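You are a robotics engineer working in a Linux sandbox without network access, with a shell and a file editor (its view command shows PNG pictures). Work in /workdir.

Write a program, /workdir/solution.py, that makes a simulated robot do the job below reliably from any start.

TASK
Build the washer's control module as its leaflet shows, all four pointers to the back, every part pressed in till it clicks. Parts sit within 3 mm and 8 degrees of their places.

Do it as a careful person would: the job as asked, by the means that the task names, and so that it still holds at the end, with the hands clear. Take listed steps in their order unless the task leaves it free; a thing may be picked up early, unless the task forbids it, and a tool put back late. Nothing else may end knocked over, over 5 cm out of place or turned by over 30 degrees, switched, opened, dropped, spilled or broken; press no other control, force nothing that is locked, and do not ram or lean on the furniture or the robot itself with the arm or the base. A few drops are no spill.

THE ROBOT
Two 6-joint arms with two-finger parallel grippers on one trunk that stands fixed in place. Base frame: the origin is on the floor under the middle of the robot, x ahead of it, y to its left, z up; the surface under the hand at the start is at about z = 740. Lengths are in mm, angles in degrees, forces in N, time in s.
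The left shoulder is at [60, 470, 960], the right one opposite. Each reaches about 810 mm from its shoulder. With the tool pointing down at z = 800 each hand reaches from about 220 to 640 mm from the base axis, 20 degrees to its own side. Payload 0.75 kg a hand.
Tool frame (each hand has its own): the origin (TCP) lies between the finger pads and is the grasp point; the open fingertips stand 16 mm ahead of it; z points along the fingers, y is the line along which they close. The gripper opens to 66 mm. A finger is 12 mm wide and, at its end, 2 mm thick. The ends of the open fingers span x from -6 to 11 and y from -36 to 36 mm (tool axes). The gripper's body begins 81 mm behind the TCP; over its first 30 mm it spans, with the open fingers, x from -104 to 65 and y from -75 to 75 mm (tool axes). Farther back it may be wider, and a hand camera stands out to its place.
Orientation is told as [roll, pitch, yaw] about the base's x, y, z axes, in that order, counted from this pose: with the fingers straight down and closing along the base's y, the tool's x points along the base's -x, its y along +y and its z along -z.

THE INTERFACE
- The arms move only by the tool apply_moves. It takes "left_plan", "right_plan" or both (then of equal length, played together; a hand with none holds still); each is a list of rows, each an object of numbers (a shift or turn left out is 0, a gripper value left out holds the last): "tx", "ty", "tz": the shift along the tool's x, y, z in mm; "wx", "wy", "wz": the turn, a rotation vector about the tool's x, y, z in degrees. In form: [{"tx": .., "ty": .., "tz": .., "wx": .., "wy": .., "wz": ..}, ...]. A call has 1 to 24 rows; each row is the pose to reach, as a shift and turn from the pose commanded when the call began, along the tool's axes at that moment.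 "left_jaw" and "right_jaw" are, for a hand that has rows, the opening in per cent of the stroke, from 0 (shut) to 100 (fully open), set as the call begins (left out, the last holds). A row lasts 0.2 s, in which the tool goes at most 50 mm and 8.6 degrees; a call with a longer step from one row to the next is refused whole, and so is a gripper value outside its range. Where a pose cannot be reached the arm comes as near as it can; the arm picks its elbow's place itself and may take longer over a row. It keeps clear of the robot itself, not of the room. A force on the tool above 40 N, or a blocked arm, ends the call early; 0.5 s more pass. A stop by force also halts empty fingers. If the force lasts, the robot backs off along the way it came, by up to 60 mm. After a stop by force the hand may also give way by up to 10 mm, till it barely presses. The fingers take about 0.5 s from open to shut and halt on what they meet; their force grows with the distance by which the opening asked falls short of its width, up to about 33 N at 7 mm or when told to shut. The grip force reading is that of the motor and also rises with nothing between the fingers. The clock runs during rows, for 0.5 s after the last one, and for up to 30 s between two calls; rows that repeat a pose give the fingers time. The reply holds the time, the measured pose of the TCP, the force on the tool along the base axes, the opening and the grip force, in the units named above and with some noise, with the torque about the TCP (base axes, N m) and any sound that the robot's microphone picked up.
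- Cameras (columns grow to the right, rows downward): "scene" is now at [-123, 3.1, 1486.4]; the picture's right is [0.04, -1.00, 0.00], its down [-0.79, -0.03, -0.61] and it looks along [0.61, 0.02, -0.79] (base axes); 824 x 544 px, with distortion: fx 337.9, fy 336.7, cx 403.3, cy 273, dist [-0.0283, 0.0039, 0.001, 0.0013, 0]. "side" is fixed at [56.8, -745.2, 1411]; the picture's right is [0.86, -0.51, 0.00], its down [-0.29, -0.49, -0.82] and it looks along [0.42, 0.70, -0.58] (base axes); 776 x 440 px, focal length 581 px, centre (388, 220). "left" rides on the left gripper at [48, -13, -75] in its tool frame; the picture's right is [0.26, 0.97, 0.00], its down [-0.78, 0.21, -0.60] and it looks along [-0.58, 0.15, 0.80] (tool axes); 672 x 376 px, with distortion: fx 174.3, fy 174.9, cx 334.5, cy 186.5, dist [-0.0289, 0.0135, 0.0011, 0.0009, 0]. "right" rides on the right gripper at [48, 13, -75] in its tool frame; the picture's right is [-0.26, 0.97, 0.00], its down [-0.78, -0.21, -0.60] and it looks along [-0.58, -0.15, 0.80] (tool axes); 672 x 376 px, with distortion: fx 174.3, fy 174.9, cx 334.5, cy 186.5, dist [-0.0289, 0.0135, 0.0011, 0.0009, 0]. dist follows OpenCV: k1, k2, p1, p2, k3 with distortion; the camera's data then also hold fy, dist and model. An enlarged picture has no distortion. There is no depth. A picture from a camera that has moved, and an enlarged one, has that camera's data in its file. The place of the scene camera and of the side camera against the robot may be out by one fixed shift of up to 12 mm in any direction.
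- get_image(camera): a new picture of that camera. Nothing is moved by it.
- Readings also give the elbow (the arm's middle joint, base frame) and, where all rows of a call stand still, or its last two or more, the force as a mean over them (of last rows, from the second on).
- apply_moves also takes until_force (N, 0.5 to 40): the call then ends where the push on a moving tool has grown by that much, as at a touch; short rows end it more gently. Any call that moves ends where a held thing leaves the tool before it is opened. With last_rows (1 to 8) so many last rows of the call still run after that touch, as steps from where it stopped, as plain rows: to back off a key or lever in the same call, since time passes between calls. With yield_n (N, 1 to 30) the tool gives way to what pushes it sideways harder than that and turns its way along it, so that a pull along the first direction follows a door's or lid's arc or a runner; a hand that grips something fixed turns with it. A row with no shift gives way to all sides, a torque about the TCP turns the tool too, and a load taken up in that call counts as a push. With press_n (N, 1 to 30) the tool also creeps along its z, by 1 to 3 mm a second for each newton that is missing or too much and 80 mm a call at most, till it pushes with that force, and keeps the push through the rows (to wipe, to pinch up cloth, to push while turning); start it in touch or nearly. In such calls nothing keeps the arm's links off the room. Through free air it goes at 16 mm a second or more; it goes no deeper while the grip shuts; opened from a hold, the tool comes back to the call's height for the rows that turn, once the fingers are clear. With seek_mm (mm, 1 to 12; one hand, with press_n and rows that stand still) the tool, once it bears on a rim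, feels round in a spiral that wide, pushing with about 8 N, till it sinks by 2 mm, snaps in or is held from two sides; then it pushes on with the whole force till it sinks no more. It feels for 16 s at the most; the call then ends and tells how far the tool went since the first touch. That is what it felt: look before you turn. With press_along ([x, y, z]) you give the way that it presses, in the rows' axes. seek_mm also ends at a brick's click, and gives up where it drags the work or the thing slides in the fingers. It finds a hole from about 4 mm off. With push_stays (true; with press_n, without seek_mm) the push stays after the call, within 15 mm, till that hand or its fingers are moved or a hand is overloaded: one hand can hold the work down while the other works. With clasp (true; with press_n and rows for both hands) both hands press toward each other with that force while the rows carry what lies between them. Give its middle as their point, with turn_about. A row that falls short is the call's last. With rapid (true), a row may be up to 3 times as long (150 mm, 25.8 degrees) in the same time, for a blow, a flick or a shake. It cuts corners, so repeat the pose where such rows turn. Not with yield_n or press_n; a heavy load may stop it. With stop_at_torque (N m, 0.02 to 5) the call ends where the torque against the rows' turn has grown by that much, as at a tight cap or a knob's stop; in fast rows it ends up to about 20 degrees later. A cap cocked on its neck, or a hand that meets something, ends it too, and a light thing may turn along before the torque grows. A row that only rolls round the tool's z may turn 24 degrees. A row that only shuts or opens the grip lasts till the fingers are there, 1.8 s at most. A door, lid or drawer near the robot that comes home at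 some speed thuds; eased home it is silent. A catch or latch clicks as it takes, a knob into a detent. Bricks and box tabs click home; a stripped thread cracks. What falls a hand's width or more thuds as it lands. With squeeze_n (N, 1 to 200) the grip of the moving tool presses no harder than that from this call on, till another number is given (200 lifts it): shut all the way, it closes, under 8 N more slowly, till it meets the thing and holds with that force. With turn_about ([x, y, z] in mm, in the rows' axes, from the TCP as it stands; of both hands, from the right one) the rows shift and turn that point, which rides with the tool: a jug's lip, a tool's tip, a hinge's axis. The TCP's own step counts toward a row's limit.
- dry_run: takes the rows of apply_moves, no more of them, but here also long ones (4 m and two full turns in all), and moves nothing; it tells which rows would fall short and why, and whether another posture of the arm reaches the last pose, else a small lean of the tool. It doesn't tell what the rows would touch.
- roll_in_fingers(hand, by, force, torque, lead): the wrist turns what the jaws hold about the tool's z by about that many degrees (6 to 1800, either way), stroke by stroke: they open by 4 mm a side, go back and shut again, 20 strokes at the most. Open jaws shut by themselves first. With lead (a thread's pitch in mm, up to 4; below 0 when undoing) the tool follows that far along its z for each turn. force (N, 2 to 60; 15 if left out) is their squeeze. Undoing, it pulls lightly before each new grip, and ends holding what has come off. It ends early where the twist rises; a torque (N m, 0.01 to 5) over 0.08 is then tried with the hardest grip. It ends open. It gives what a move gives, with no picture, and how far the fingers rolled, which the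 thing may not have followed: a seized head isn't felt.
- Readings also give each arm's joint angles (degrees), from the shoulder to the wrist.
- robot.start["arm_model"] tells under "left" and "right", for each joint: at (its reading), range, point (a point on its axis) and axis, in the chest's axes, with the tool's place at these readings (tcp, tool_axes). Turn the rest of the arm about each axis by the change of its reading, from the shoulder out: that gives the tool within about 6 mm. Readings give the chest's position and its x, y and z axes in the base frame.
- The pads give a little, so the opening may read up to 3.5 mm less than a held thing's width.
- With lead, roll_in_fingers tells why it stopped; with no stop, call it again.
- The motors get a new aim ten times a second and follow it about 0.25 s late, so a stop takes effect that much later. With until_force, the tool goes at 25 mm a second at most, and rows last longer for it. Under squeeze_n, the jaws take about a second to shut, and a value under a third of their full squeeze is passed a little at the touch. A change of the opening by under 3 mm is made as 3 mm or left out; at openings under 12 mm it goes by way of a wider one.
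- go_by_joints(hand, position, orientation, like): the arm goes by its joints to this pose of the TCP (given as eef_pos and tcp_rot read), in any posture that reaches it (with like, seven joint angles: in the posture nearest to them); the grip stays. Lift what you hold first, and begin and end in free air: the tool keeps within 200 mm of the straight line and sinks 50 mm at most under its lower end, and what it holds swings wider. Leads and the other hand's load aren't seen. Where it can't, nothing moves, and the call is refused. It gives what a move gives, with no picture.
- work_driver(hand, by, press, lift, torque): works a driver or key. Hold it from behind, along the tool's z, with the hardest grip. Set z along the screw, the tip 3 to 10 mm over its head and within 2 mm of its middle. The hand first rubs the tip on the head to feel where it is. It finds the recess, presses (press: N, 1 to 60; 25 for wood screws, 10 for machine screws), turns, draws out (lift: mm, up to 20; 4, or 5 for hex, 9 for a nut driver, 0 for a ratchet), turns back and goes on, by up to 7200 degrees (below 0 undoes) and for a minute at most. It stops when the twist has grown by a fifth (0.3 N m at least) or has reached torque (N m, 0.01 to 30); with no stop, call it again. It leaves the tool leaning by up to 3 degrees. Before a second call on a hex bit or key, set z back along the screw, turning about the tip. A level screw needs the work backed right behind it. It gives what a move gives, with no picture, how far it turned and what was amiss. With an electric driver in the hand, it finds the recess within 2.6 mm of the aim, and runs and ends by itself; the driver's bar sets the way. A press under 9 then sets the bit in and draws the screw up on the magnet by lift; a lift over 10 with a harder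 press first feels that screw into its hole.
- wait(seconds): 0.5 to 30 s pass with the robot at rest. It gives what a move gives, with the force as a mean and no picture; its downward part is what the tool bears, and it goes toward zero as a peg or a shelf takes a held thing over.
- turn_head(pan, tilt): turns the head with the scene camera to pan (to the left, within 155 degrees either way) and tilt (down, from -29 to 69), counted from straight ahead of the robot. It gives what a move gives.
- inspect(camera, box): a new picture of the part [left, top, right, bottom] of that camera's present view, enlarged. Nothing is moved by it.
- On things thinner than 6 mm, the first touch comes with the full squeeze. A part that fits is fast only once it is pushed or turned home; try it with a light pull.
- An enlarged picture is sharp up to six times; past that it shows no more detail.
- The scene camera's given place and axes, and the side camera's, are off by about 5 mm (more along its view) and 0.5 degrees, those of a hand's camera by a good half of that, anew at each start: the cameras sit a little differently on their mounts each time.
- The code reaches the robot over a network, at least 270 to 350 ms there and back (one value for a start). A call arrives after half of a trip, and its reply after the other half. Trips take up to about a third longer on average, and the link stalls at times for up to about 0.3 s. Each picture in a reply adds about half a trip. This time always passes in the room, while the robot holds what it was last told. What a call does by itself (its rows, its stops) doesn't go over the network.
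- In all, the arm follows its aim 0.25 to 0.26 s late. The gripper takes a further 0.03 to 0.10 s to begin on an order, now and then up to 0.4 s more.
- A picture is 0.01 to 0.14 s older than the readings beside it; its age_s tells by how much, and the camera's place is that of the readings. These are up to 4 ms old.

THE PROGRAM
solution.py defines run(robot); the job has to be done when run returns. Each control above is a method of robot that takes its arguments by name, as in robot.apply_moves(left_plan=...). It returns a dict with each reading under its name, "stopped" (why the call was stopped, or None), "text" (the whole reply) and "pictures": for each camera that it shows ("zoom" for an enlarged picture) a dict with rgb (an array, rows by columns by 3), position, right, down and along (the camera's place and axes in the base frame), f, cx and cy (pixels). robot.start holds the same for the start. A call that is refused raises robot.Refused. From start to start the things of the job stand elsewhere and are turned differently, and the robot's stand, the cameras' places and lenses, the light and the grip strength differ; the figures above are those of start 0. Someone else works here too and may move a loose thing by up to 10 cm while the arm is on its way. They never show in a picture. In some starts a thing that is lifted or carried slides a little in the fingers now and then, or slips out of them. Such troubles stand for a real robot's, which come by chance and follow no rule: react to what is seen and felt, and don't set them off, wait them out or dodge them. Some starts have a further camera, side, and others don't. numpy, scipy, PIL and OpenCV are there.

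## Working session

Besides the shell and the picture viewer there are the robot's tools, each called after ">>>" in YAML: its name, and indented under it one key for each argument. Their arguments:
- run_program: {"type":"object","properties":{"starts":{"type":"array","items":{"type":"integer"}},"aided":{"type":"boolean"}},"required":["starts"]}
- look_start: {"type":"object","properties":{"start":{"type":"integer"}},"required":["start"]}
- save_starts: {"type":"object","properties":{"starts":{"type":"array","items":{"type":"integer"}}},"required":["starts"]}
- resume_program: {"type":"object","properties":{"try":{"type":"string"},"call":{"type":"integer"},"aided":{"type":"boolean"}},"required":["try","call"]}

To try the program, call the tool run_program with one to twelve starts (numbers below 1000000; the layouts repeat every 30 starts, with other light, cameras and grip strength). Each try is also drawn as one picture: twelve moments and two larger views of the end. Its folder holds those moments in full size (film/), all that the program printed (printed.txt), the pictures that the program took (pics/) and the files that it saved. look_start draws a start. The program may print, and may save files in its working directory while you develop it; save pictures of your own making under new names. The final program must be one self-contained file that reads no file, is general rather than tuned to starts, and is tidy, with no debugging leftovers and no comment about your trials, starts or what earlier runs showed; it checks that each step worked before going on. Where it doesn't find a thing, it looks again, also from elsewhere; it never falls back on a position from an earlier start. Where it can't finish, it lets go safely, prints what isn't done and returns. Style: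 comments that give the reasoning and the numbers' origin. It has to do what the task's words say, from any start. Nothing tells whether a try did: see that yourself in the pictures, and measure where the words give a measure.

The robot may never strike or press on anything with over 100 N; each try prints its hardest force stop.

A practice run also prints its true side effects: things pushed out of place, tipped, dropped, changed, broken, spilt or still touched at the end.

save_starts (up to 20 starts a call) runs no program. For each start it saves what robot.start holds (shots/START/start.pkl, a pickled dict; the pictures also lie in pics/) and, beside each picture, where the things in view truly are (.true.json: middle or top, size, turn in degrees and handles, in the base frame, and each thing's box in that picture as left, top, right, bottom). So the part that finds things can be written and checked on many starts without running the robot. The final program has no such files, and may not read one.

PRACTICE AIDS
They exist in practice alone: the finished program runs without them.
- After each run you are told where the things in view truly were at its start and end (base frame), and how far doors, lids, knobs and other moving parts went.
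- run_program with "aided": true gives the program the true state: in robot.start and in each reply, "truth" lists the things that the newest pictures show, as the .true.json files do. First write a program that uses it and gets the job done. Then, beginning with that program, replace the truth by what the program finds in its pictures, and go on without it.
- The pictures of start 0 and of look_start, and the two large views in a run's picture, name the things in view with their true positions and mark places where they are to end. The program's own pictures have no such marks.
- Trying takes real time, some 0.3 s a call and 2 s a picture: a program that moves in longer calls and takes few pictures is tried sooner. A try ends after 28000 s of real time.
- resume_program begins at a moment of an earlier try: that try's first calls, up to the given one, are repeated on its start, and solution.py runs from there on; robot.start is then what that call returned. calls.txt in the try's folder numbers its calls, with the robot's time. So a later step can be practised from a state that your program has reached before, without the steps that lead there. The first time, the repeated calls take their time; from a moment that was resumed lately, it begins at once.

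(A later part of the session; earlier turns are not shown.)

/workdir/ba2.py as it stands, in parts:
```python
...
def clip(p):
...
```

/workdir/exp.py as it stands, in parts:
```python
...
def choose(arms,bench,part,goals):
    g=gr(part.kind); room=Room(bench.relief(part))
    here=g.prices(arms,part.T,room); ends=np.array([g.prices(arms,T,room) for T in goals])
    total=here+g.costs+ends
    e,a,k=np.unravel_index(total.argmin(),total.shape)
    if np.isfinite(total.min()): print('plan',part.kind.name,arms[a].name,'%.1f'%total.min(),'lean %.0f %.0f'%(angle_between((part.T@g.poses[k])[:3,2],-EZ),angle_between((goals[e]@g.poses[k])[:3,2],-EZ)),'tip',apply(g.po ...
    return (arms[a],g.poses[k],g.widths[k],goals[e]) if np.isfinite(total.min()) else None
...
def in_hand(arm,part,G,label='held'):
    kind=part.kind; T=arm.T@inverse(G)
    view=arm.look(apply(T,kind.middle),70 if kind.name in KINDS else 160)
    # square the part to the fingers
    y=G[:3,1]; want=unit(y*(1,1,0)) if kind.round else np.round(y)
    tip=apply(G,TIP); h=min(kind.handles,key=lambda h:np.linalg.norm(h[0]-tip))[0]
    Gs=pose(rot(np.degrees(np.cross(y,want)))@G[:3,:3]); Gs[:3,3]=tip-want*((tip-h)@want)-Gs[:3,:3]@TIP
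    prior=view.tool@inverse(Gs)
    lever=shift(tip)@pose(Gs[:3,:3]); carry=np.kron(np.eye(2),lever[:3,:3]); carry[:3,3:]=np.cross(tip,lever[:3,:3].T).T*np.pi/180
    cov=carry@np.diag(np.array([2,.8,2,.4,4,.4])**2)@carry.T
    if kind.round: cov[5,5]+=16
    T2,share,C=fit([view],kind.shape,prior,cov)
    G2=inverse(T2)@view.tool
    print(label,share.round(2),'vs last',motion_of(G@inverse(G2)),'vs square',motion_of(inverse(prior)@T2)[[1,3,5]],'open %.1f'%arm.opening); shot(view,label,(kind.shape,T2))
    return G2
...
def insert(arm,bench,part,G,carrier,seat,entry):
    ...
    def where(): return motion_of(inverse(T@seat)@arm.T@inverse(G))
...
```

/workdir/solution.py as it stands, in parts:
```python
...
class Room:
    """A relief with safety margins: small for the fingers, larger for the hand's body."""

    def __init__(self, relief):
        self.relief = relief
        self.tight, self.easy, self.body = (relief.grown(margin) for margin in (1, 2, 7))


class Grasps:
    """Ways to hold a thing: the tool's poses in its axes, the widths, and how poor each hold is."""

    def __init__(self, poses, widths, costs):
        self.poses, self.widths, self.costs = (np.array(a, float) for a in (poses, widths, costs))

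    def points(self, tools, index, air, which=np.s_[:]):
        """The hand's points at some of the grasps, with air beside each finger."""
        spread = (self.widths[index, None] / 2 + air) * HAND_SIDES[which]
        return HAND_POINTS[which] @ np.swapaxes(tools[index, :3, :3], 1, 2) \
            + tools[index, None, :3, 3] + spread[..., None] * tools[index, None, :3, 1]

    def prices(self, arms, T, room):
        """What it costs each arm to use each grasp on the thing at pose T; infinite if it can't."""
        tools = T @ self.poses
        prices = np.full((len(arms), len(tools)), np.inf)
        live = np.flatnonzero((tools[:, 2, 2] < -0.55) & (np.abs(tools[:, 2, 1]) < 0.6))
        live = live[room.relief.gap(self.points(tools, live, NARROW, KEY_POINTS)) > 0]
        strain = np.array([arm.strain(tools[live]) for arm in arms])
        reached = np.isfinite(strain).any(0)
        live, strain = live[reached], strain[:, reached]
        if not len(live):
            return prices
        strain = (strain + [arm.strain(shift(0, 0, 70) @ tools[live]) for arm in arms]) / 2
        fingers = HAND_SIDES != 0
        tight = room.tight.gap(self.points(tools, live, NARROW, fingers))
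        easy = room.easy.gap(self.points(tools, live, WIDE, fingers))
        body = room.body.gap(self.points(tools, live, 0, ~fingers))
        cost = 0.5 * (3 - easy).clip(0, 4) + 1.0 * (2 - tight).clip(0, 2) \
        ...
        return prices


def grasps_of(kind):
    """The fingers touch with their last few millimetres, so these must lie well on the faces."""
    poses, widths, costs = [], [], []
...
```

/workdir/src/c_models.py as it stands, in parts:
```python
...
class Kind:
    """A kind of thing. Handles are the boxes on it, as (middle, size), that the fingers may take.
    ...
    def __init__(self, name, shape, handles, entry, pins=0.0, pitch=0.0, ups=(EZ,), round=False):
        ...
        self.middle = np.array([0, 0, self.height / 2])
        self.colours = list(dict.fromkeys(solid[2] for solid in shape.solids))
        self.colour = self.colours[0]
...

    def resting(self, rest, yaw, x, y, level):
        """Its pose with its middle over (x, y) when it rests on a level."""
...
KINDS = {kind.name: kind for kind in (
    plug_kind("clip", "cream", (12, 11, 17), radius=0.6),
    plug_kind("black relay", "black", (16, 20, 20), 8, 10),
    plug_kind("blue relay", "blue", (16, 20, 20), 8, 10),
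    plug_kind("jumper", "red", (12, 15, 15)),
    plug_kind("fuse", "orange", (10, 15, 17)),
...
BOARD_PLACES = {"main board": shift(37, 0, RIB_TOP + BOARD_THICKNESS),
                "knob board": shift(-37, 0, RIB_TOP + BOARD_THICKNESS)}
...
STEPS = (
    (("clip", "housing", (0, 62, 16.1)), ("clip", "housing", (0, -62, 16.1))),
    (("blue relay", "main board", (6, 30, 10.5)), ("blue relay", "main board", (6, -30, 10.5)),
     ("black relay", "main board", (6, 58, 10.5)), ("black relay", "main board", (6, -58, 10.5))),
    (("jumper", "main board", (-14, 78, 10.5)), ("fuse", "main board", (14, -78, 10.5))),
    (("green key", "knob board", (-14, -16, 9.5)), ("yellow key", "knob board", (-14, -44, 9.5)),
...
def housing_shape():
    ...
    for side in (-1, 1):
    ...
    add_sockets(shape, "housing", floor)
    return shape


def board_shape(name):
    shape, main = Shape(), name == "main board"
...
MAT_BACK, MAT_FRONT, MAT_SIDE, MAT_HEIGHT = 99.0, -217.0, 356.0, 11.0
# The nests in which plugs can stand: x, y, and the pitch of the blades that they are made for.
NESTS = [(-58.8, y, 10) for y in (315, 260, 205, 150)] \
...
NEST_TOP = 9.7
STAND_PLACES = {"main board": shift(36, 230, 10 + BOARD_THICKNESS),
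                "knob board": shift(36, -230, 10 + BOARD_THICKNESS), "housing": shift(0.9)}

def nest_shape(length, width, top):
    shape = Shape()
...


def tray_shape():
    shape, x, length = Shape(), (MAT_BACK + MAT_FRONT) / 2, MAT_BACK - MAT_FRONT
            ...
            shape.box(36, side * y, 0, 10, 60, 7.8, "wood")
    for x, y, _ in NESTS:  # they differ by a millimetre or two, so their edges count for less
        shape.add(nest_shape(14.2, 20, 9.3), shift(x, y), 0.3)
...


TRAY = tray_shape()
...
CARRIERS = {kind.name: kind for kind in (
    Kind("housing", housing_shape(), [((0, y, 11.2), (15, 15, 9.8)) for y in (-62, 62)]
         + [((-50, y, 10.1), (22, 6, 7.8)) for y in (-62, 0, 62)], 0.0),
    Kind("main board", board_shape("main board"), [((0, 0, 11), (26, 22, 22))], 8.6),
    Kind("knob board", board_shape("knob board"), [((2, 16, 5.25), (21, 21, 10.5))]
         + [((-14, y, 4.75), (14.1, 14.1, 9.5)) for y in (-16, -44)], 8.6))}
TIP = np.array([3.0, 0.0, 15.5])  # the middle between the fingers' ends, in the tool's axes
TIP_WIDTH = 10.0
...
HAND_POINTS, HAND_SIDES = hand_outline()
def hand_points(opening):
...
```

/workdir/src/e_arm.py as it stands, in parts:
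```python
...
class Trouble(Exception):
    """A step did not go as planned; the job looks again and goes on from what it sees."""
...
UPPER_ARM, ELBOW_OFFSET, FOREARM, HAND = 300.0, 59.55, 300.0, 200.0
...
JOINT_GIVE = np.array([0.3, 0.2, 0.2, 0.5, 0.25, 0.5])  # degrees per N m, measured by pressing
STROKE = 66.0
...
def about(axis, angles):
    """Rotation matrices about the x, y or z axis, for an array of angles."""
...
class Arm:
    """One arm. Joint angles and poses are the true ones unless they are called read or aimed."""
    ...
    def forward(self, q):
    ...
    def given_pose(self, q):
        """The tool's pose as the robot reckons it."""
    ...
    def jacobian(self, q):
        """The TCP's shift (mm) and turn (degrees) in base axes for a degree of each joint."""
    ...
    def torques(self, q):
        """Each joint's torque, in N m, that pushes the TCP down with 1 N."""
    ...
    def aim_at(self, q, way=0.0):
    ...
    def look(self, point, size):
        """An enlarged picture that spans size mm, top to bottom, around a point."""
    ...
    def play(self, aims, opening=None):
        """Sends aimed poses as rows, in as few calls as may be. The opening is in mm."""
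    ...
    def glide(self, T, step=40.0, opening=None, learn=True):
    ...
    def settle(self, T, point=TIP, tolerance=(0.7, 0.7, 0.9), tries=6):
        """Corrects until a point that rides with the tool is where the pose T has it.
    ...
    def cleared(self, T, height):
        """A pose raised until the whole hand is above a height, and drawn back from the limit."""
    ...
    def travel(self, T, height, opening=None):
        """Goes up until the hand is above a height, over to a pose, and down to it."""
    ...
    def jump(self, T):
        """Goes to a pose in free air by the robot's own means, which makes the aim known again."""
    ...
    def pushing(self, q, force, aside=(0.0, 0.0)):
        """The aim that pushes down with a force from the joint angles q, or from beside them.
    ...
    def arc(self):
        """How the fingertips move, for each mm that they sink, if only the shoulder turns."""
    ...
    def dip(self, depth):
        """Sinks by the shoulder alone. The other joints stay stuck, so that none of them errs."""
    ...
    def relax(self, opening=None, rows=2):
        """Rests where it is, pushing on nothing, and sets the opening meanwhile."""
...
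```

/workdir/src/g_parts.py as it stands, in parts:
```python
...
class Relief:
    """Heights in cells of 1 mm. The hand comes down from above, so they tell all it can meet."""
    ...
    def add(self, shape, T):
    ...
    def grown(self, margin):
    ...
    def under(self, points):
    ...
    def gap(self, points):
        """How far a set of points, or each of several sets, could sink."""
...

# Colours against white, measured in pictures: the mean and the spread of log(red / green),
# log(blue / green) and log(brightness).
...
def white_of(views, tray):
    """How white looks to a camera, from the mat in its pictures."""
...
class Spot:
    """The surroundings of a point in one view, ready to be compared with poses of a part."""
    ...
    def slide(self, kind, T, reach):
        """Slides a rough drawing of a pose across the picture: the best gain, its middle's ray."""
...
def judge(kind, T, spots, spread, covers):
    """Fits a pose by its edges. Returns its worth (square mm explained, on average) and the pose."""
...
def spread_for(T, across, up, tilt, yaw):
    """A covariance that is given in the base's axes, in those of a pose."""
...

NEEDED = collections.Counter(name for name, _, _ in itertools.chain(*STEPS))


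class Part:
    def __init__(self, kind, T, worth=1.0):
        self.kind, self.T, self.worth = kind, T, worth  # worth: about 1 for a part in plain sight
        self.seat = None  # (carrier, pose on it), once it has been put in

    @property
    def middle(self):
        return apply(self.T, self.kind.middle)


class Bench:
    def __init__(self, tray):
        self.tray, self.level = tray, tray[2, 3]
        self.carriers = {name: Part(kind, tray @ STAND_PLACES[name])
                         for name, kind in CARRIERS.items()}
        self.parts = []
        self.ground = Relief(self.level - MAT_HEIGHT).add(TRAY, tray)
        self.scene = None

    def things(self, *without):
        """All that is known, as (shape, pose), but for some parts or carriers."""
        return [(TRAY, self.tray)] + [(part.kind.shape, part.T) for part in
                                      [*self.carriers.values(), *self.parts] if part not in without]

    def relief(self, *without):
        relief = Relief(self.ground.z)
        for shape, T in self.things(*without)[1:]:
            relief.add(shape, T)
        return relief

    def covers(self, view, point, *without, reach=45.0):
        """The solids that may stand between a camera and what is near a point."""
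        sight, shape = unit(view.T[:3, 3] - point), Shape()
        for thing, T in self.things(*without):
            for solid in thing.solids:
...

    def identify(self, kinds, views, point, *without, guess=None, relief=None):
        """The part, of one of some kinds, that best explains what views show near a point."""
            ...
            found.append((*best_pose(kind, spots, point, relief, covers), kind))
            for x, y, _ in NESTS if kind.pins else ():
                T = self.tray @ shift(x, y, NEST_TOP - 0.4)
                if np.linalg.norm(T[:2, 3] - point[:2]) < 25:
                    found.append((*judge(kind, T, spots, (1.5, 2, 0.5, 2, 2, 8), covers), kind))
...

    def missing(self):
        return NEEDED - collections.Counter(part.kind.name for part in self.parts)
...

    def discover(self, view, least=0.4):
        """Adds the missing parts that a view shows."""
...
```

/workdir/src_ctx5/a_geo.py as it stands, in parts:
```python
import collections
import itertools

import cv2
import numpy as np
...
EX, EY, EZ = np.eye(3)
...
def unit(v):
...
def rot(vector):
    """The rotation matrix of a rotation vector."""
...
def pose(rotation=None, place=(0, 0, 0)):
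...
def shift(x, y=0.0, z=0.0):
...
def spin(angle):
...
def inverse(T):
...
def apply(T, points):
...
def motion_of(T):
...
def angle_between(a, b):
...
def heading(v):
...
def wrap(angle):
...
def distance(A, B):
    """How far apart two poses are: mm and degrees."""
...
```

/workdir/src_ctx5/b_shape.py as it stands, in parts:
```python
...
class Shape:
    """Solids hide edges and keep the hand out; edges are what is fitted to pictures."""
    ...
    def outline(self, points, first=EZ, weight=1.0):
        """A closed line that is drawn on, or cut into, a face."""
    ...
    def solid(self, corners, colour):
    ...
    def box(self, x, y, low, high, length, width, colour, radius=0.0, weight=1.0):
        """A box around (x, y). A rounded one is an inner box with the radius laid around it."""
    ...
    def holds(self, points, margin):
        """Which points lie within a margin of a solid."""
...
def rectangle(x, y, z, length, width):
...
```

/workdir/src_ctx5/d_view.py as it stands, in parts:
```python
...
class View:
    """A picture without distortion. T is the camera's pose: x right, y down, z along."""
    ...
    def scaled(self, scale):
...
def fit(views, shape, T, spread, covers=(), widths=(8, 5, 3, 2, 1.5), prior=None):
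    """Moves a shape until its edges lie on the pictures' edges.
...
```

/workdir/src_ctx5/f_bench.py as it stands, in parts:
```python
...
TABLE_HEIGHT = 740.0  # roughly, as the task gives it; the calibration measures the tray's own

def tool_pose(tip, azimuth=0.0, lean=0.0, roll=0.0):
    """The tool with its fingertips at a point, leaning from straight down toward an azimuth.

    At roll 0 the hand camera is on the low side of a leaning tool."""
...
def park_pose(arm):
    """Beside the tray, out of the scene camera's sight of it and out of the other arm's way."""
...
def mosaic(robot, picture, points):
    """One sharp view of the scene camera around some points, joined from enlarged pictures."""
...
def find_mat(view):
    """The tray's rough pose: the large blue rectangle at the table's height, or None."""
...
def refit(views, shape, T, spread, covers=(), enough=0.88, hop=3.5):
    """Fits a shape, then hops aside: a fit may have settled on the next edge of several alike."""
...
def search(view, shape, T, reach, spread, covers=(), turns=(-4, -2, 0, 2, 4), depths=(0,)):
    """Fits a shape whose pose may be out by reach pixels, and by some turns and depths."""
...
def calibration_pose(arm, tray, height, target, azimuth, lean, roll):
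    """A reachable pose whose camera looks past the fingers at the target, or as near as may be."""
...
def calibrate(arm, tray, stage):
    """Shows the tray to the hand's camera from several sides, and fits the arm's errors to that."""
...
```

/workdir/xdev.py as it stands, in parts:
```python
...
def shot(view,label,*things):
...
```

View /workdir/tmp/o.png

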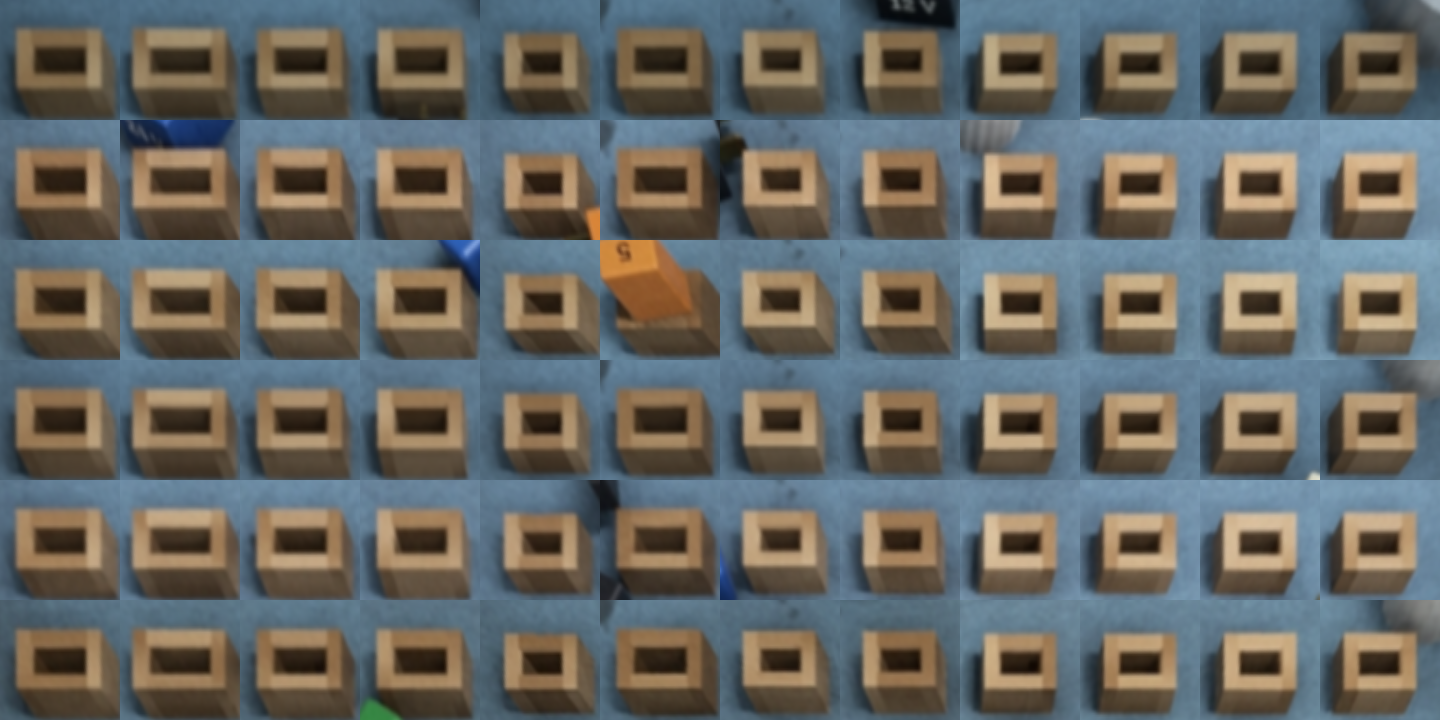

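```bash
cd /workdir && python - <<'E'
p='src/c_models.py'; s=open(p).read()
a=s.index("# The nests in which"); b=s.index("STAND_PLACES =")
s=s[:a]+'''# The nests in which plugs can stand: the middle of the top, and the pitch of the blades that fit.
NESTS = [((x, y, 9.7 if pitch > 7 else 8.8), pitch) for x, row in (
    (-58.8, {315: 10, 260: 12, 205: 10, 150: 10}),
    (-114.0, {315: 7, 260: 10, 205: 7, 150: 7, -150: 7, -205: 7, -260: 7, -315: 7}))
    for y, pitch in row.items()]
'''+s[b:]
a=s.index("def nest_shape"); b=s.index("def tray_shape")
s=s[:a]+s[b:]
a=s.index("    for x, y, _ in NESTS:"); b=s.index("    return shape\n\n\nTRAY =")
s=s[:a]+'''    for (x, y, top), pitch in NESTS:
        length, width = 14.7 if pitch > 7 else 13.7, pitch + 11.1
        shape.box(x, y, 0, top, length, width, "wood", weight=0.6)
        shape.outline(rectangle(x, y, top, length - 8.2, width - 8.2), weight=0.6)
'''+s[b:]
open(p,'w').write(s)
p='src/g_parts.py'; s=open(p).read()
s=s.replace('''            for x, y, _ in NESTS if kind.pins else ():
                T = self.tray @ shift(x, y, NEST_TOP - 0.4)
''','''            for top, _ in NESTS if kind.pins else ():
                T = self.tray @ shift(top)
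''')
open(p,'w').write(s)
E
cat > src/h_plan.py <<'E'


# ---------------------------------------------------------------------------------------------
# Planning: which arm takes a part how, and where it is set down on the way if one grasp won't do.
# Costs are in one unit throughout; a whole extra move costs MOVE_COST.
# ---------------------------------------------------------------------------------------------

MOVE_COST = 7.0
NARROW, WIDE = 1.6, 4.0  # the air beside each finger in a tight place, and where there is room
KEY_POINTS = np.r_[np.flatnonzero(HAND_POINTS[:, 2] == TIP[2])[::3],
                   np.flatnonzero(HAND_SIDES == 0)[::7]]
FINGERS = HAND_SIDES != 0


class Room:
    """A relief with safety margins: small for the fingers, larger for the hand's body."""

    def __init__(self, relief, limit=np.inf):
        self.relief = relief
        self.tight, self.easy, self.body = (relief.grown(margin) for margin in (1, 2, 7))
        self.body.z[np.arange(Relief.SIZE[0]) + Relief.ORIGIN[0] > limit] = 2000


class Grasps:
    """Ways to hold a thing: the tool's poses in its axes, the widths, and how poor each hold is."""

    def __init__(self, poses, widths, costs):
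        self.poses, self.widths, self.costs = (np.array(a, float) for a in (poses, widths, costs))

    def only(self, index):
        return Grasps(self.poses[index], self.widths[index], self.costs[index])

    def points(self, tools, index, air, which=np.s_[:]):
        """The hand's points at some of the grasps, with air beside each finger."""
        spread = (self.widths[index, None] / 2 + air) * HAND_SIDES[which]
        return HAND_POINTS[which] @ np.swapaxes(tools[index, :3, :3], 1, 2) \
            + tools[index, None, :3, 3] + spread[..., None] * tools[index, None, :3, 1]

    def crowding(self, T, room, wanted=True):
        """What each grasp on the thing at pose T costs for lack of room; infinite if it hits."""
        tools = T @ self.poses
        costs = np.full(len(tools), np.inf)
        live = np.flatnonzero((tools[:, 2, 2] < -0.5) & (np.abs(tools[:, 2, 1]) < 0.6) & wanted)
        live = live[room.relief.gap(self.points(tools, live, NARROW, KEY_POINTS)) > 0]
        tight = room.tight.gap(self.points(tools, live, NARROW, FINGERS))
        easy = room.easy.gap(self.points(tools, live, WIDE, FINGERS))
        body = room.body.gap(self.points(tools, live, 0, ~FINGERS))
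        cost = 0.4 * (3 - easy).clip(0, 4) + 1.0 * (2 - tight).clip(0, 2) \
            + 0.25 * (12 - body).clip(0) + 3 * (1 + tools[live, 2, 2])
        costs[live] = np.where((tight > 0.4) & (body > 3), cost, np.inf)
        return costs

    def prices(self, arms, T, room):
        """What it costs each arm to use each grasp on the thing at pose T; infinite if it can't."""
        tools = T @ self.poses
        down = np.flatnonzero(tools[:, 2, 2] < -0.5)
        strain = np.full((len(arms), len(tools)), np.inf)
        strain[:, down] = [(arm.strain(tools[down]) + arm.strain(shift(0, 0, 70) @ tools[down])) / 2
                           for arm in arms]
        return strain + self.crowding(T, room, np.isfinite(strain).any(0))


def side_grasps(kind, middle, size):
    """The fingers touch with their last few millimetres, so these must lie well on the faces."""
    edge, pad = np.linspace(-0.5, 0.5, 9) * TIP_WIDTH, np.arange(12)
    leans = np.arange(-172.5, 181, 7.5) if kind.name in KINDS else np.arange(-50, 51, 5)
    if kind.round:
        leans = (0, -10, 10, -20, 20, -30, 30, -45, 45, -55, 55, -90, 90, -135, 135, 180)
    for azimuth in range(0, 180, 20 if kind.round else 90):
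        length, width = size[:2] if azimuth < 90 else size[1::-1]
        us = [0] if kind.round else np.unique(np.array([-1, 0, 1]) * np.clip(length / 2 - 3.5, 0, 3))
        zs = np.unique(np.round(np.linspace(0, 1, 3) * max(size[2] / 2 - 3.5, 0)))
        for lean, u, z in itertools.product(leans, us, zs):
            c, s = np.cos(np.radians(lean)), np.sin(np.radians(lean))
            z = z if abs(lean) <= 90 else -z
            inset = np.minimum(length / 2 - np.abs(u + edge * c), size[2] / 2 - np.abs(z + edge * s))
            held = np.mean((inset / 3.5).clip(0, 1))
            # The deeper the fingers go, the more of their pads bears on the faces.
            deep = np.mean((np.abs(u - pad * s) < length / 2) & (np.abs(z + pad * c) < size[2] / 2))
            tip = middle + about(2, azimuth) @ (u, 0, z)
            # A board that is held far from its middle droops.
            cost = 5 * (1 - held) + 1.5 * (1 - deep) + np.linalg.norm(middle[:2]) / 25
            for roll in (0, 180) if held > 0.55 and deep > 0.28 else ():
                yield tool_pose(tip, azimuth, lean, roll), width, cost


def end_grasps(kind):
    """Grasps between a plug's top and the tips of its blades: poor, but they reach where a plug
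    that lies across the arm's way can't be taken by its sides."""
    length = kind.height + kind.pins
    axes = shift(0, 0, length / 2 - kind.pins) @ pose(about(0, 90))
    for lean, depth, aside, roll in itertools.product(range(0, 360, 15), (0, 3), (-1.5, 1.5),
                                                      (0, 180)):
        yield axes @ tool_pose((0, 0, 0), 0, lean, roll) @ shift(aside, 0, depth), length, 9 - depth / 2


@functools.lru_cache(None)
def grasps_of(kind):
    found = [grasp for handle in kind.handles for grasp in side_grasps(kind, *handle)]
    every = Grasps(*zip(*found, *(end_grasps(kind) if kind.pins else ())))
    near = FINGERS & (HAND_POINTS[:, 2] > -10)
    index = np.arange(len(every.poses))
    for air in (1.0, WIDE):  # the fingers must miss the rest of the thing
        index = index[~np.concatenate(
            [kind.shape.holds(every.points(every.poses, chunk, air, near), 0.8).any(1)
             for chunk in np.array_split(index, len(index) // 200 + 1)])]
    return every.only(index)


class Target:
    """A pose to bring a part to. Into a seat or a nest of a holder it has to be threaded."""

    def __init__(self, T, holder=None, seat=None):
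        self.T, self.holder, self.seat = T, holder, seat


class Stations:
    """The poses on a grid over the mat, and in the nests, in which a kind of part can wait."""

    def __init__(self, kind, arms, bench):
        self.targets, self.extra, self.kind, self.arms = [], [], kind, arms
        self.floor = Room(Relief(bench.level))
        spots = apply(bench.tray, [(x, y, 0) for x in range(-195, 80, 38)
                                   for y in range(-315, 316, 45)])
        spots = spots[bench.clearance(spots) > 18]
        self.groups = []  # the stations of a group differ in nothing but place and yaw
        for k, rest in enumerate(kind.rests if kind.name in KINDS else ()):
            if rest[2, 2] > -0.5:
                poses = [kind.resting(k, yaw, x, y, bench.level)
                         for x, y, _ in spots for yaw in range(0, 360, 45)]
                self.groups.append(np.arange(len(poses)) + len(self.targets))
                self.targets += map(Target, poses)
                # A knob may roll, and a clip rocks on the end of its plate.
                self.extra += [6 if k and (kind.round or kind.name == "clip") else 0] * len(poses)
        self.flat = len(self.targets)
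        for (top, pitch), yaw in itertools.product(NESTS, (0, 180)):
            if kind.pins and kind.pitch <= pitch < kind.pitch + 3:
                seat = shift(top) @ spin(yaw)
                self.groups.append(np.array([len(self.targets)]))
                self.targets.append(Target(bench.tray @ seat, bench.stand, seat))
                self.extra.append(3)
        self.poses = np.array([target.T for target in self.targets]).reshape(-1, 4, 4)
        self.table = self.prices(grasps_of(kind))

    def prices(self, grasps):
        """As Grasps.prices for every station, but as if nothing stood near."""
        table = np.full((len(self.targets), len(self.arms), len(grasps.poses)), np.inf, np.float32)
        for group in self.groups:
            crowding = grasps.crowding(self.poses[group[0]], self.floor)
            for k in np.flatnonzero(np.isfinite(crowding)):
                tools = self.poses[group] @ grasps.poses[k]
                for a, arm in enumerate(self.arms):
                    near = np.linalg.norm(tools[:, :3, 3] - HAND * tools[:, :3, 2] - arm.shoulder,
                                          axis=1) < UPPER_ARM + FOREARM
                    table[group[near], a, k] = arm.strain(tools[near]) + crowding[k]
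        return table


Move = collections.namedtuple("Move", "cost arm grasp width target")


class Route:
    """The cheapest ways for a part to one of some goals, directly or by way of stations."""

    def __init__(self, job, part, goals, reserved=None):
        """reserved is a relief of what has to stay free. With it the first move is to a station."""
        self.job, self.part, self.goals, self.reserved = job, part, goals, reserved
        self.arms, self.grasps = job.arms, grasps_of(part.kind)
        self.room = Room(job.bench.relief(part), job.bench.limit)
        self.ends = self.at_goals(self.grasps)
        self.stations = None

    def at_goals(self, grasps):
        return np.array([grasps.prices(self.arms, goal.T, self.room) for goal in self.goals])

    def open_stations(self):
        self.stations = stations = self.job.stations(self.part.kind)
        self.table, self.checked = stations.table.copy(), set()
        bench, kind = self.job.bench, self.part.kind
        spots = stations.poses[:, :3, :3] @ kind.middle + stations.poses[:, :3, 3]
        relief = self.room.relief if self.reserved is None \
            else Relief(np.maximum(self.room.relief.z, self.reserved.z))
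        air = bench.clearance(spots, relief) - kind.radius
        # A nest is free if nothing stands higher than itself within the part's own width.
        air[stations.flat:] = 20 + bench.clearance(spots[stations.flat:], relief, 10.5) - kind.radius
        self.extra = np.where(air > 10, stations.extra + (30 - air).clip(0) / 10, np.inf)
        self.extra[stations.flat:][air[stations.flat:] < 20] = np.inf

    def onward(self):
        """For each station, what it costs to set the part down there and to finish from there."""
        finish = self.ends.min(0).astype(np.float32)
        for _ in range(3):
            leave = (self.table + (finish + self.grasps.costs).astype(np.float32)).min((1, 2))
            worth = (MOVE_COST + self.extra + leave).astype(np.float32)
            finish = np.minimum(finish, (self.table + worth[:, None, None]).min(0))
        if self.reserved is not None:  # out of the way matters even if no way onward is known yet
            worth = np.minimum(worth, 40 + self.extra)
        return worth

    def best(self, held=None):
        """The next move, or None. held is the (arm, grasp, width) with which the part is held."""
        if held is None:
            grasps, ends = self.grasps, self.ends
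            start = grasps.prices(self.arms, self.part.T, self.room) + grasps.costs
            start += self.part.shunned
        else:
            grasps = Grasps([held[1]], [held[2]], [0])
            start = np.array([[0 if arm is held[0] else np.inf] for arm in self.arms])
            ends = self.at_goals(grasps)

        def cheapest(totals, targets):
            t, a, k = np.unravel_index(totals.argmin(), totals.shape)
            return Move(totals[t, a, k], self.arms[a], grasps.poses[k], grasps.widths[k], targets[t]), t

        move = cheapest(start + ends + (0 if self.reserved is None else np.inf), self.goals)[0]
        if move.cost > MOVE_COST + 2 and np.isfinite(start).any() and self.part.kind.name in KINDS:
            if self.stations is None:
                self.open_stations()
            first = self.table if held is None else self.stations.prices(grasps)
            for _ in range(40):  # the table knows no neighbours, so the winner is checked anew
                other, t = cheapest(start + first + self.onward()[:, None, None],
                                    self.stations.targets)
                if not other.cost < move.cost:
                    break
                if (t, held is None) in self.checked:
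                    return other
                self.checked.add((t, held is None))
                self.table[t] = self.grasps.prices(self.arms, other.target.T, self.room)
                first[t] = grasps.prices(self.arms, other.target.T, self.room)
        return move if np.isfinite(move.cost) else None
E
python - <<'E'
p='/workdir/src/a_geo.py'; s=open(p).read()
s=s.replace("import collections\nimport itertools\n","import collections\nimport functools\nimport itertools\n")
open(p,'w').write(s)
p='/workdir/src/c_models.py'; s=open(p).read()
s=s.replace('''        self.colours = list(''','''        self.radius = np.linalg.norm(shape.corners - self.middle, axis=1).max()
        self.colours = list(''')
open(p,'w').write(s)
p='/workdir/src/g_parts.py'; s=open(p).read()
s=s.replace('''        self.seat = None  # (carrier, pose on it), once it has been put in
''','''        self.holder, self.seat = None, None  # what it has been put into, and its pose on that
        self.clicked = False
        self.shunned = 0.0  # what each grasp costs more, since it has failed before
''')
s=s.replace('''        self.parts = []
        self.ground =''','''        self.stand = Part(Kind("tray", TRAY, [((0, 0, 0), (0, 0, 0))], 0.0), tray)
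        self.limit = tray[0, 3] + LEAFLET_X
        self.parts = []
        self.ground =''')
s=s.replace('''    def covers(self, view, point''','''    def clearance(self, points, relief=None, above=1.0):
        """How far points are from all that stands on the mat, and from the mat's edge."""
        z = (relief or self.ground).z - self.level
        free = ((z < above) & (z > -3)).astype(np.uint8)
        return Relief(cv2.distanceTransform(free, cv2.DIST_L2, 5)).under(points)

    def covers(self, view, point''')
s=s.replace('''NEEDED = collections''','''LEAFLET_X = 165.0  # the leaflet leans back from a foot that is 50 mm or more behind the mat
NEEDED = collections''')
open(p,'w').write(s)
E
python - <<'E'
import sys; sys.path.insert(0,'/workdir')
from core import *
import time
for n,k in {**KINDS,**CARRIERS}.items():
    t=time.time(); g=grasps_of(k); print(n,len(g.poses),round(time.time()-t,1),k.radius.round(1))
E
```

```text
clip 940 0.3 17.0
black relay 1920 0.3 18.8
blue relay 1920 0.3 18.8
jumper 1864 0.3 15.0
fuse 1856 0.3 16.0
display 1920 0.4 18.4
green key 1864 0.3 13.1
yellow key 1864 0.3 13.1
blue key 1864 0.3 13.1
dial 696 0.2 21.1
knob 692 0.2 14.0
housing 716 0.8 122.0
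main board 357 0.2 92.9
knob board 1666 0.7 92.3
```

```bash
cd /workdir && python - <<'E'
p='src/h_plan.py'; s=open(p).read()
a=s.index("    leans = np.arange(-172.5"); b=s.index("            inset = np.minimum")
s=s[:a]+'''    leans = np.r_[np.arange(0, 60, 7.5), np.arange(60, 180, 45 if kind.round else 15)] \\
        if kind.name in KINDS else np.arange(0, 56, 5)
    for azimuth in range(0, 180, 20 if kind.round else 90):
        length, width = size[:2] if azimuth < 90 else size[1::-1]
        back = 0 if kind.round else np.clip(length / 2 - 3.5, 0, 3)
        ups = np.unique(np.round(np.linspace(0, 1, 3) * max(size[2] / 2 - 3.5, 0)))
        for lean, u, z in itertools.product(np.union1d(leans, -leans), {-back, 0, back}, ups):
            c, s = np.cos(np.radians(lean)), np.sin(np.radians(lean))
            if u * s > 0.3 * back:  # off the middle only toward the hand
                continue
            z = z if abs(lean) <= 90 else -z
'''+s[b:]
open(p,'w').write(s)

p='src/g_parts.py'; s=open(p).read()
a=s.index("class Part:"); b=s.index("class Bench:")
s=s[:a]+'''class Part:
    def __init__(self, kind, T, worth=1.0):
        self.kind, self.worth = kind, worth  # worth: about 1 for a part in plain sight
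        self.holder, self.own = None, T      # what it has been put into, and its pose on that
        self.clicked = False
        self.failed = []  # the (arm, tool pose) with which it could not be picked up

    @property
    def T(self):
        return self.own if self.holder is None else self.holder.T @ self.own

    @property
    def middle(self):
        return apply(self.T, self.kind.middle)

    @property
    def root(self):
        return self if self.holder is None else self.holder.root

    def lie_flat(self, T):
        """Takes over the place and the yaw of a pose for itself and all that it is built into."""
        root = self.root
        moved = T @ inverse(self.T) @ root.own
        upright = T[:3, 3] - spin(heading(moved[:3, 0]))[:3, :3] @ (inverse(root.own) @ self.T)[:3, 3]
        root.own = shift(upright[0], upright[1], root.own[2, 3]) @ spin(heading(moved[:3, 0]))

    def alike(self, T):
        """Of a pose and its half turn, if that is as good, the one nearer to the present pose."""
        if self.kind.pins and (self.T[:3, :2] * T[:3, :2]).sum() < 0:
            return T @ spin(180)
        return T


'''+s[b:]
s=s.replace('''    def missing(self):''','''    def loose(self, name=None):
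        return [part for part in self.parts if part.holder is None and name in (None, part.kind.name)]

    def missing(self):''')
open(p,'w').write(s)
p='src/h_plan.py'; s=open(p).read()
s=s.replace('''            start += self.part.shunned
''','''            for arm, tool in self.part.failed:  # what has failed before is likely to fail again
                alike = np.einsum("kij,ij->k", (self.part.T @ grasps.poses)[:, :3, :3], tool[:3, :3])
                start[self.arms.index(arm), alike > 2.85] += 4
''')
open(p,'w').write(s)
E
cat > src/i_hands.py <<'E'


# ---------------------------------------------------------------------------------------------
# What a hand does: picking up, setting down, threading into a seat, and pressing home.
# ---------------------------------------------------------------------------------------------

SEAT_GAP = 1.0   # a part that has clicked stands this high over its socket
PAD_GIVE = 1.3   # the opening reads this much less than a held thing's width
# Where pins are tried, against the socket as it was seen. The funnels take them from about 1.3 mm
# off; the arm itself errs by up to 1 mm, so the middle is worth several tries.
TRIALS = ((0, 0), (0, 0), (0, 1.3), (0, -1.3), (0, 0), (1.8, 0), (-1.8, 0), (0, 0),
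          (1.5, 2), (-1.5, -2), (-1.5, 2), (1.5, -2))
ROCKING = np.array([(1, 0), (0, 1), (-1, 0), (0, -1), (0, 0)])


def view_size(kind):
    return 70 if kind.name in KINDS else 190


def air_for(room, tool, width):
    """The widest opening, up to WIDE beside each finger, that touches nothing."""
    for air in (WIDE, 3.0, 2.2):
        if room.easy.gap(apply(tool, hand_points(width + 2 * air)[FINGERS])) > 0.5:
            return width + 2 * air
    return width + 2 * NARROW


def squared(kind, grasp):
    """The grasp once the pads have pushed and turned the thing to lie flat between them."""
    closing, tip = grasp[:3, 1], apply(grasp, TIP)
    flat = unit(closing * (1, 1, 0)) if kind.round else np.eye(3)[np.abs(closing).argmax()]
    flat = flat * np.sign(flat @ closing)
    middle = min((middle for middle, _ in kind.handles), key=lambda m: np.linalg.norm(m - tip))
    if abs(flat[2]) > 0.9:
        middle = EZ * (kind.height - kind.pins) / 2
    R = Rotation.align_vectors([flat], [closing])[0].as_matrix() @ grasp[:3, :3]
    return pose(R, tip - flat * ((tip - middle) @ flat) - R @ TIP)


class Hold:
    """A thing in a hand. The grasp is the tool's pose in the thing's axes."""

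    def __init__(self, arm, part, grasp, width):
        self.arm, self.part, self.width = arm, part, width
        self.grasp = self.expected = squared(part.kind, grasp)

    @property
    def T(self):
        return self.arm.T @ inverse(self.grasp)

    def doubt(self, spread):
        """A covariance of the thing's pose that is given at the fingertips, in the tool's axes."""
        R, tip = self.expected[:3, :3], apply(self.expected, TIP)
        carry = np.kron(np.eye(2), R)
        carry[:3, 3:] = np.cross(tip, R.T).T * np.pi / 180
        doubt = carry @ np.diag(np.square(spread)) @ carry.T
        doubt[5, 5] += 9 * self.part.kind.round  # a knob may roll between the pads
        return doubt

    def check(self):
        """Looks at the thing in the fingers. Returns whether it has slid."""
        arm, kind = self.arm, self.part.kind
        if arm.opening < self.width / 2 - PAD_GIVE:
            raise Trouble(f"the {kind.name} has left the fingers")
        tip = apply(self.expected, TIP)
        view = arm.look(apply(self.T, kind.middle if kind.name in KINDS else tip), view_size(kind))
        expected = view.tool @ inverse(self.expected)
        # One view tells depth poorly, so what was seen before the grip counts for much ...
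        T, share, _ = fit([view], kind.shape, expected, self.doubt((0.7, 0.6, 0.7, 0.5, 1.2, 0.5)))
        # ... unless the picture is clearly explained better by a slide.
        wide = self.doubt((3, 1, 3, 2, 10, 2))
        slid = fit([view], kind.shape, expected, wide, widths=(20, 14, 8, 5, 3, 2, 1.5))
        if max(share, slid[1]) < 0.8:
            pivot = shift(tip)
            turns = [expected @ pivot @ pose(rot(self.expected[:3, 1] * angle)) @ inverse(pivot)
                     for angle in np.arange(-60, 61, 6)]
            for _, guess in slide(view, kind.shape, turns, 110, stride=4)[:4]:
                slid = max(slid, fit([view], kind.shape, guess, wide), key=lambda found: found[1])
        print("    hold %.2f %s | %.2f %s" % (share, motion_of(inverse(expected) @ T), slid[1], motion_of(inverse(expected) @ slid[0])), "open %.1f" % arm.opening)  # DEV
        has_slid = slid[1] > share + 0.07
        if has_slid:
            T, share = slid[:2]
            self.expected = inverse(T) @ view.tool
        shot(view, "hold", (kind.shape, T))  # DEV
        self.grasp = inverse(T) @ view.tool
        if share < 0.5:
            raise Trouble(f"the {kind.name} is not seen in the fingers")
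        return has_slid


class Hands:
    def __init__(self, arms, bench):
        self.arms, self.bench = arms, bench
        self.height = bench.level + 85  # clears the finished module with a part in the fingers
        self.hold = None

    def park(self, *but):
        for arm in self.arms:
            if arm not in but and distance(arm.T, park_pose(arm))[0] > 60:
                arm.travel(park_pose(arm), self.height)
                arm.jump(park_pose(arm))

    def locate(self, view, holder, point, *without):
        """The pose of a carrier, or of the tray, as a hand's camera sees it near a point."""
        bench = self.bench
        built = [part for part in bench.parts if part.holder is holder and part not in without]
        shape = Shape().add(holder.kind.shape, np.eye(4))
        for part in built:
            shape.add(part.kind.shape, part.own, 0.4)
        covers = bench.covers(view, point, holder, *built, *without, reach=110)
        spread = (2.5, 2.5, 0.8, 0.4, 0.4, 1.5)
        T, share, _ = refit([view], shape, holder.T, spread, covers, 0.8)
        if share < 0.72:
            T, share, _ = search(view, shape, holder.T, 120, spread, covers, (-6, -3, 0, 3, 6))
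        print("    locate %s %.2f" % (holder.kind.name, share), motion_of(inverse(holder.T) @ T))  # DEV
        shot(view, "locate", (shape, T))  # DEV
        if share < 0.62:
            raise Trouble(f"the {holder.kind.name} is not where it was")
        if holder is not bench.stand:
            holder.lie_flat(T)
        return T

    def find(self, part, views):
        """The pose of a loose thing in a hand's views; the newest comes first."""
        kind, bench = part.kind, self.bench
        if kind.name in CARRIERS:
            return self.locate(views[0], part, part.middle)
        found = bench.identify([kind], views, part.middle, part, guess=part)
        print("    find %.2f" % found.worth, motion_of(inverse(part.T) @ part.alike(found.T)), truth_of(self, kind, found.T))  # DEV
        shot(views[0], "find", (kind.shape, found.T))  # DEV
        if found.worth < 0.35:
            bench.parts.remove(part)
            raise Trouble(f"a {kind.name} is not where it was")
        covers = bench.covers(views[0], found.middle, part)
        T = part.alike(found.T)
        T = fit(views, kind.shape, T, spread_for(T, 2, 0.7, 1.5, 4), covers, (5, 3, 2, 1.5))[0]
        part.own, part.worth = T, found.worth
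        return T

    def pick(self, part, move, room):
        """Looks at a thing from close by and grips it. Returns False if the plan no longer fits."""
        arm, kind, grasp = move.arm, part.kind, Grasps([move.grasp], [move.width], [0])
        self.park(arm)
        planned = part.T @ move.grasp
        rise = max(28, 6 - room.easy.gap(apply(planned, hand_points(STROKE))))
        arm.travel(shift(0, 0, rise) @ planned, self.height, STROKE)
        spot = part.middle if kind.name in KINDS else apply(planned, TIP)
        views = [arm.look(spot, view_size(kind) + 15)]
        T = self.find(part, views)
        off, turned = distance(T @ move.grasp, planned)
        if off > 6 or turned > 12 or not np.isfinite(grasp.prices([arm], part.T, room)).any():
            return False
        opening = air_for(room, part.T @ move.grasp, move.width)
        arm.glide(shift(0, 0, rise) @ T @ move.grasp, opening=opening)
        rise = max(12, kind.radius * (kind.name in KINDS) - 4)
        arm.glide(shift(0, 0, rise) @ T @ move.grasp, 10)
        arm.settle(shift(0, 0, rise) @ T @ move.grasp, tolerance=(1.2, 1.2, 2), tries=3)
        views.insert(0, arm.look(spot, view_size(kind)))
        before, T = T, self.find(part, views)
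        if distance(T @ move.grasp, before @ move.grasp)[0] > 3:
            return False
        goal = T @ move.grasp
        arm.glide(goal, 5)
        arm.settle(goal, tolerance=(1.5, 1.5, 1.0), tries=2)
        reached = inverse(T) @ arm.T
        print("    at", apply(arm.T, TIP) - apply(goal, TIP), "opening %.1f of %.1f" % (opening, move.width))  # DEV
        if np.linalg.norm(apply(arm.T, TIP) - apply(goal, TIP)) < 3.5:
            arm.relax(0, 4)
        if abs(arm.opening + PAD_GIVE - move.width) > 2.5:
            part.failed.append((arm, goal))
            arm.relax(opening)
            raise Trouble(f"the fingers missed the {kind.name}")
        self.hold = Hold(arm, part, reached, move.width)
        return True

    def lift(self):
        arm, part = self.hold.arm, self.hold.part
        raised = shift(0, 0, 35) @ arm.T
        arm.glide(raised, 8, learn=False)
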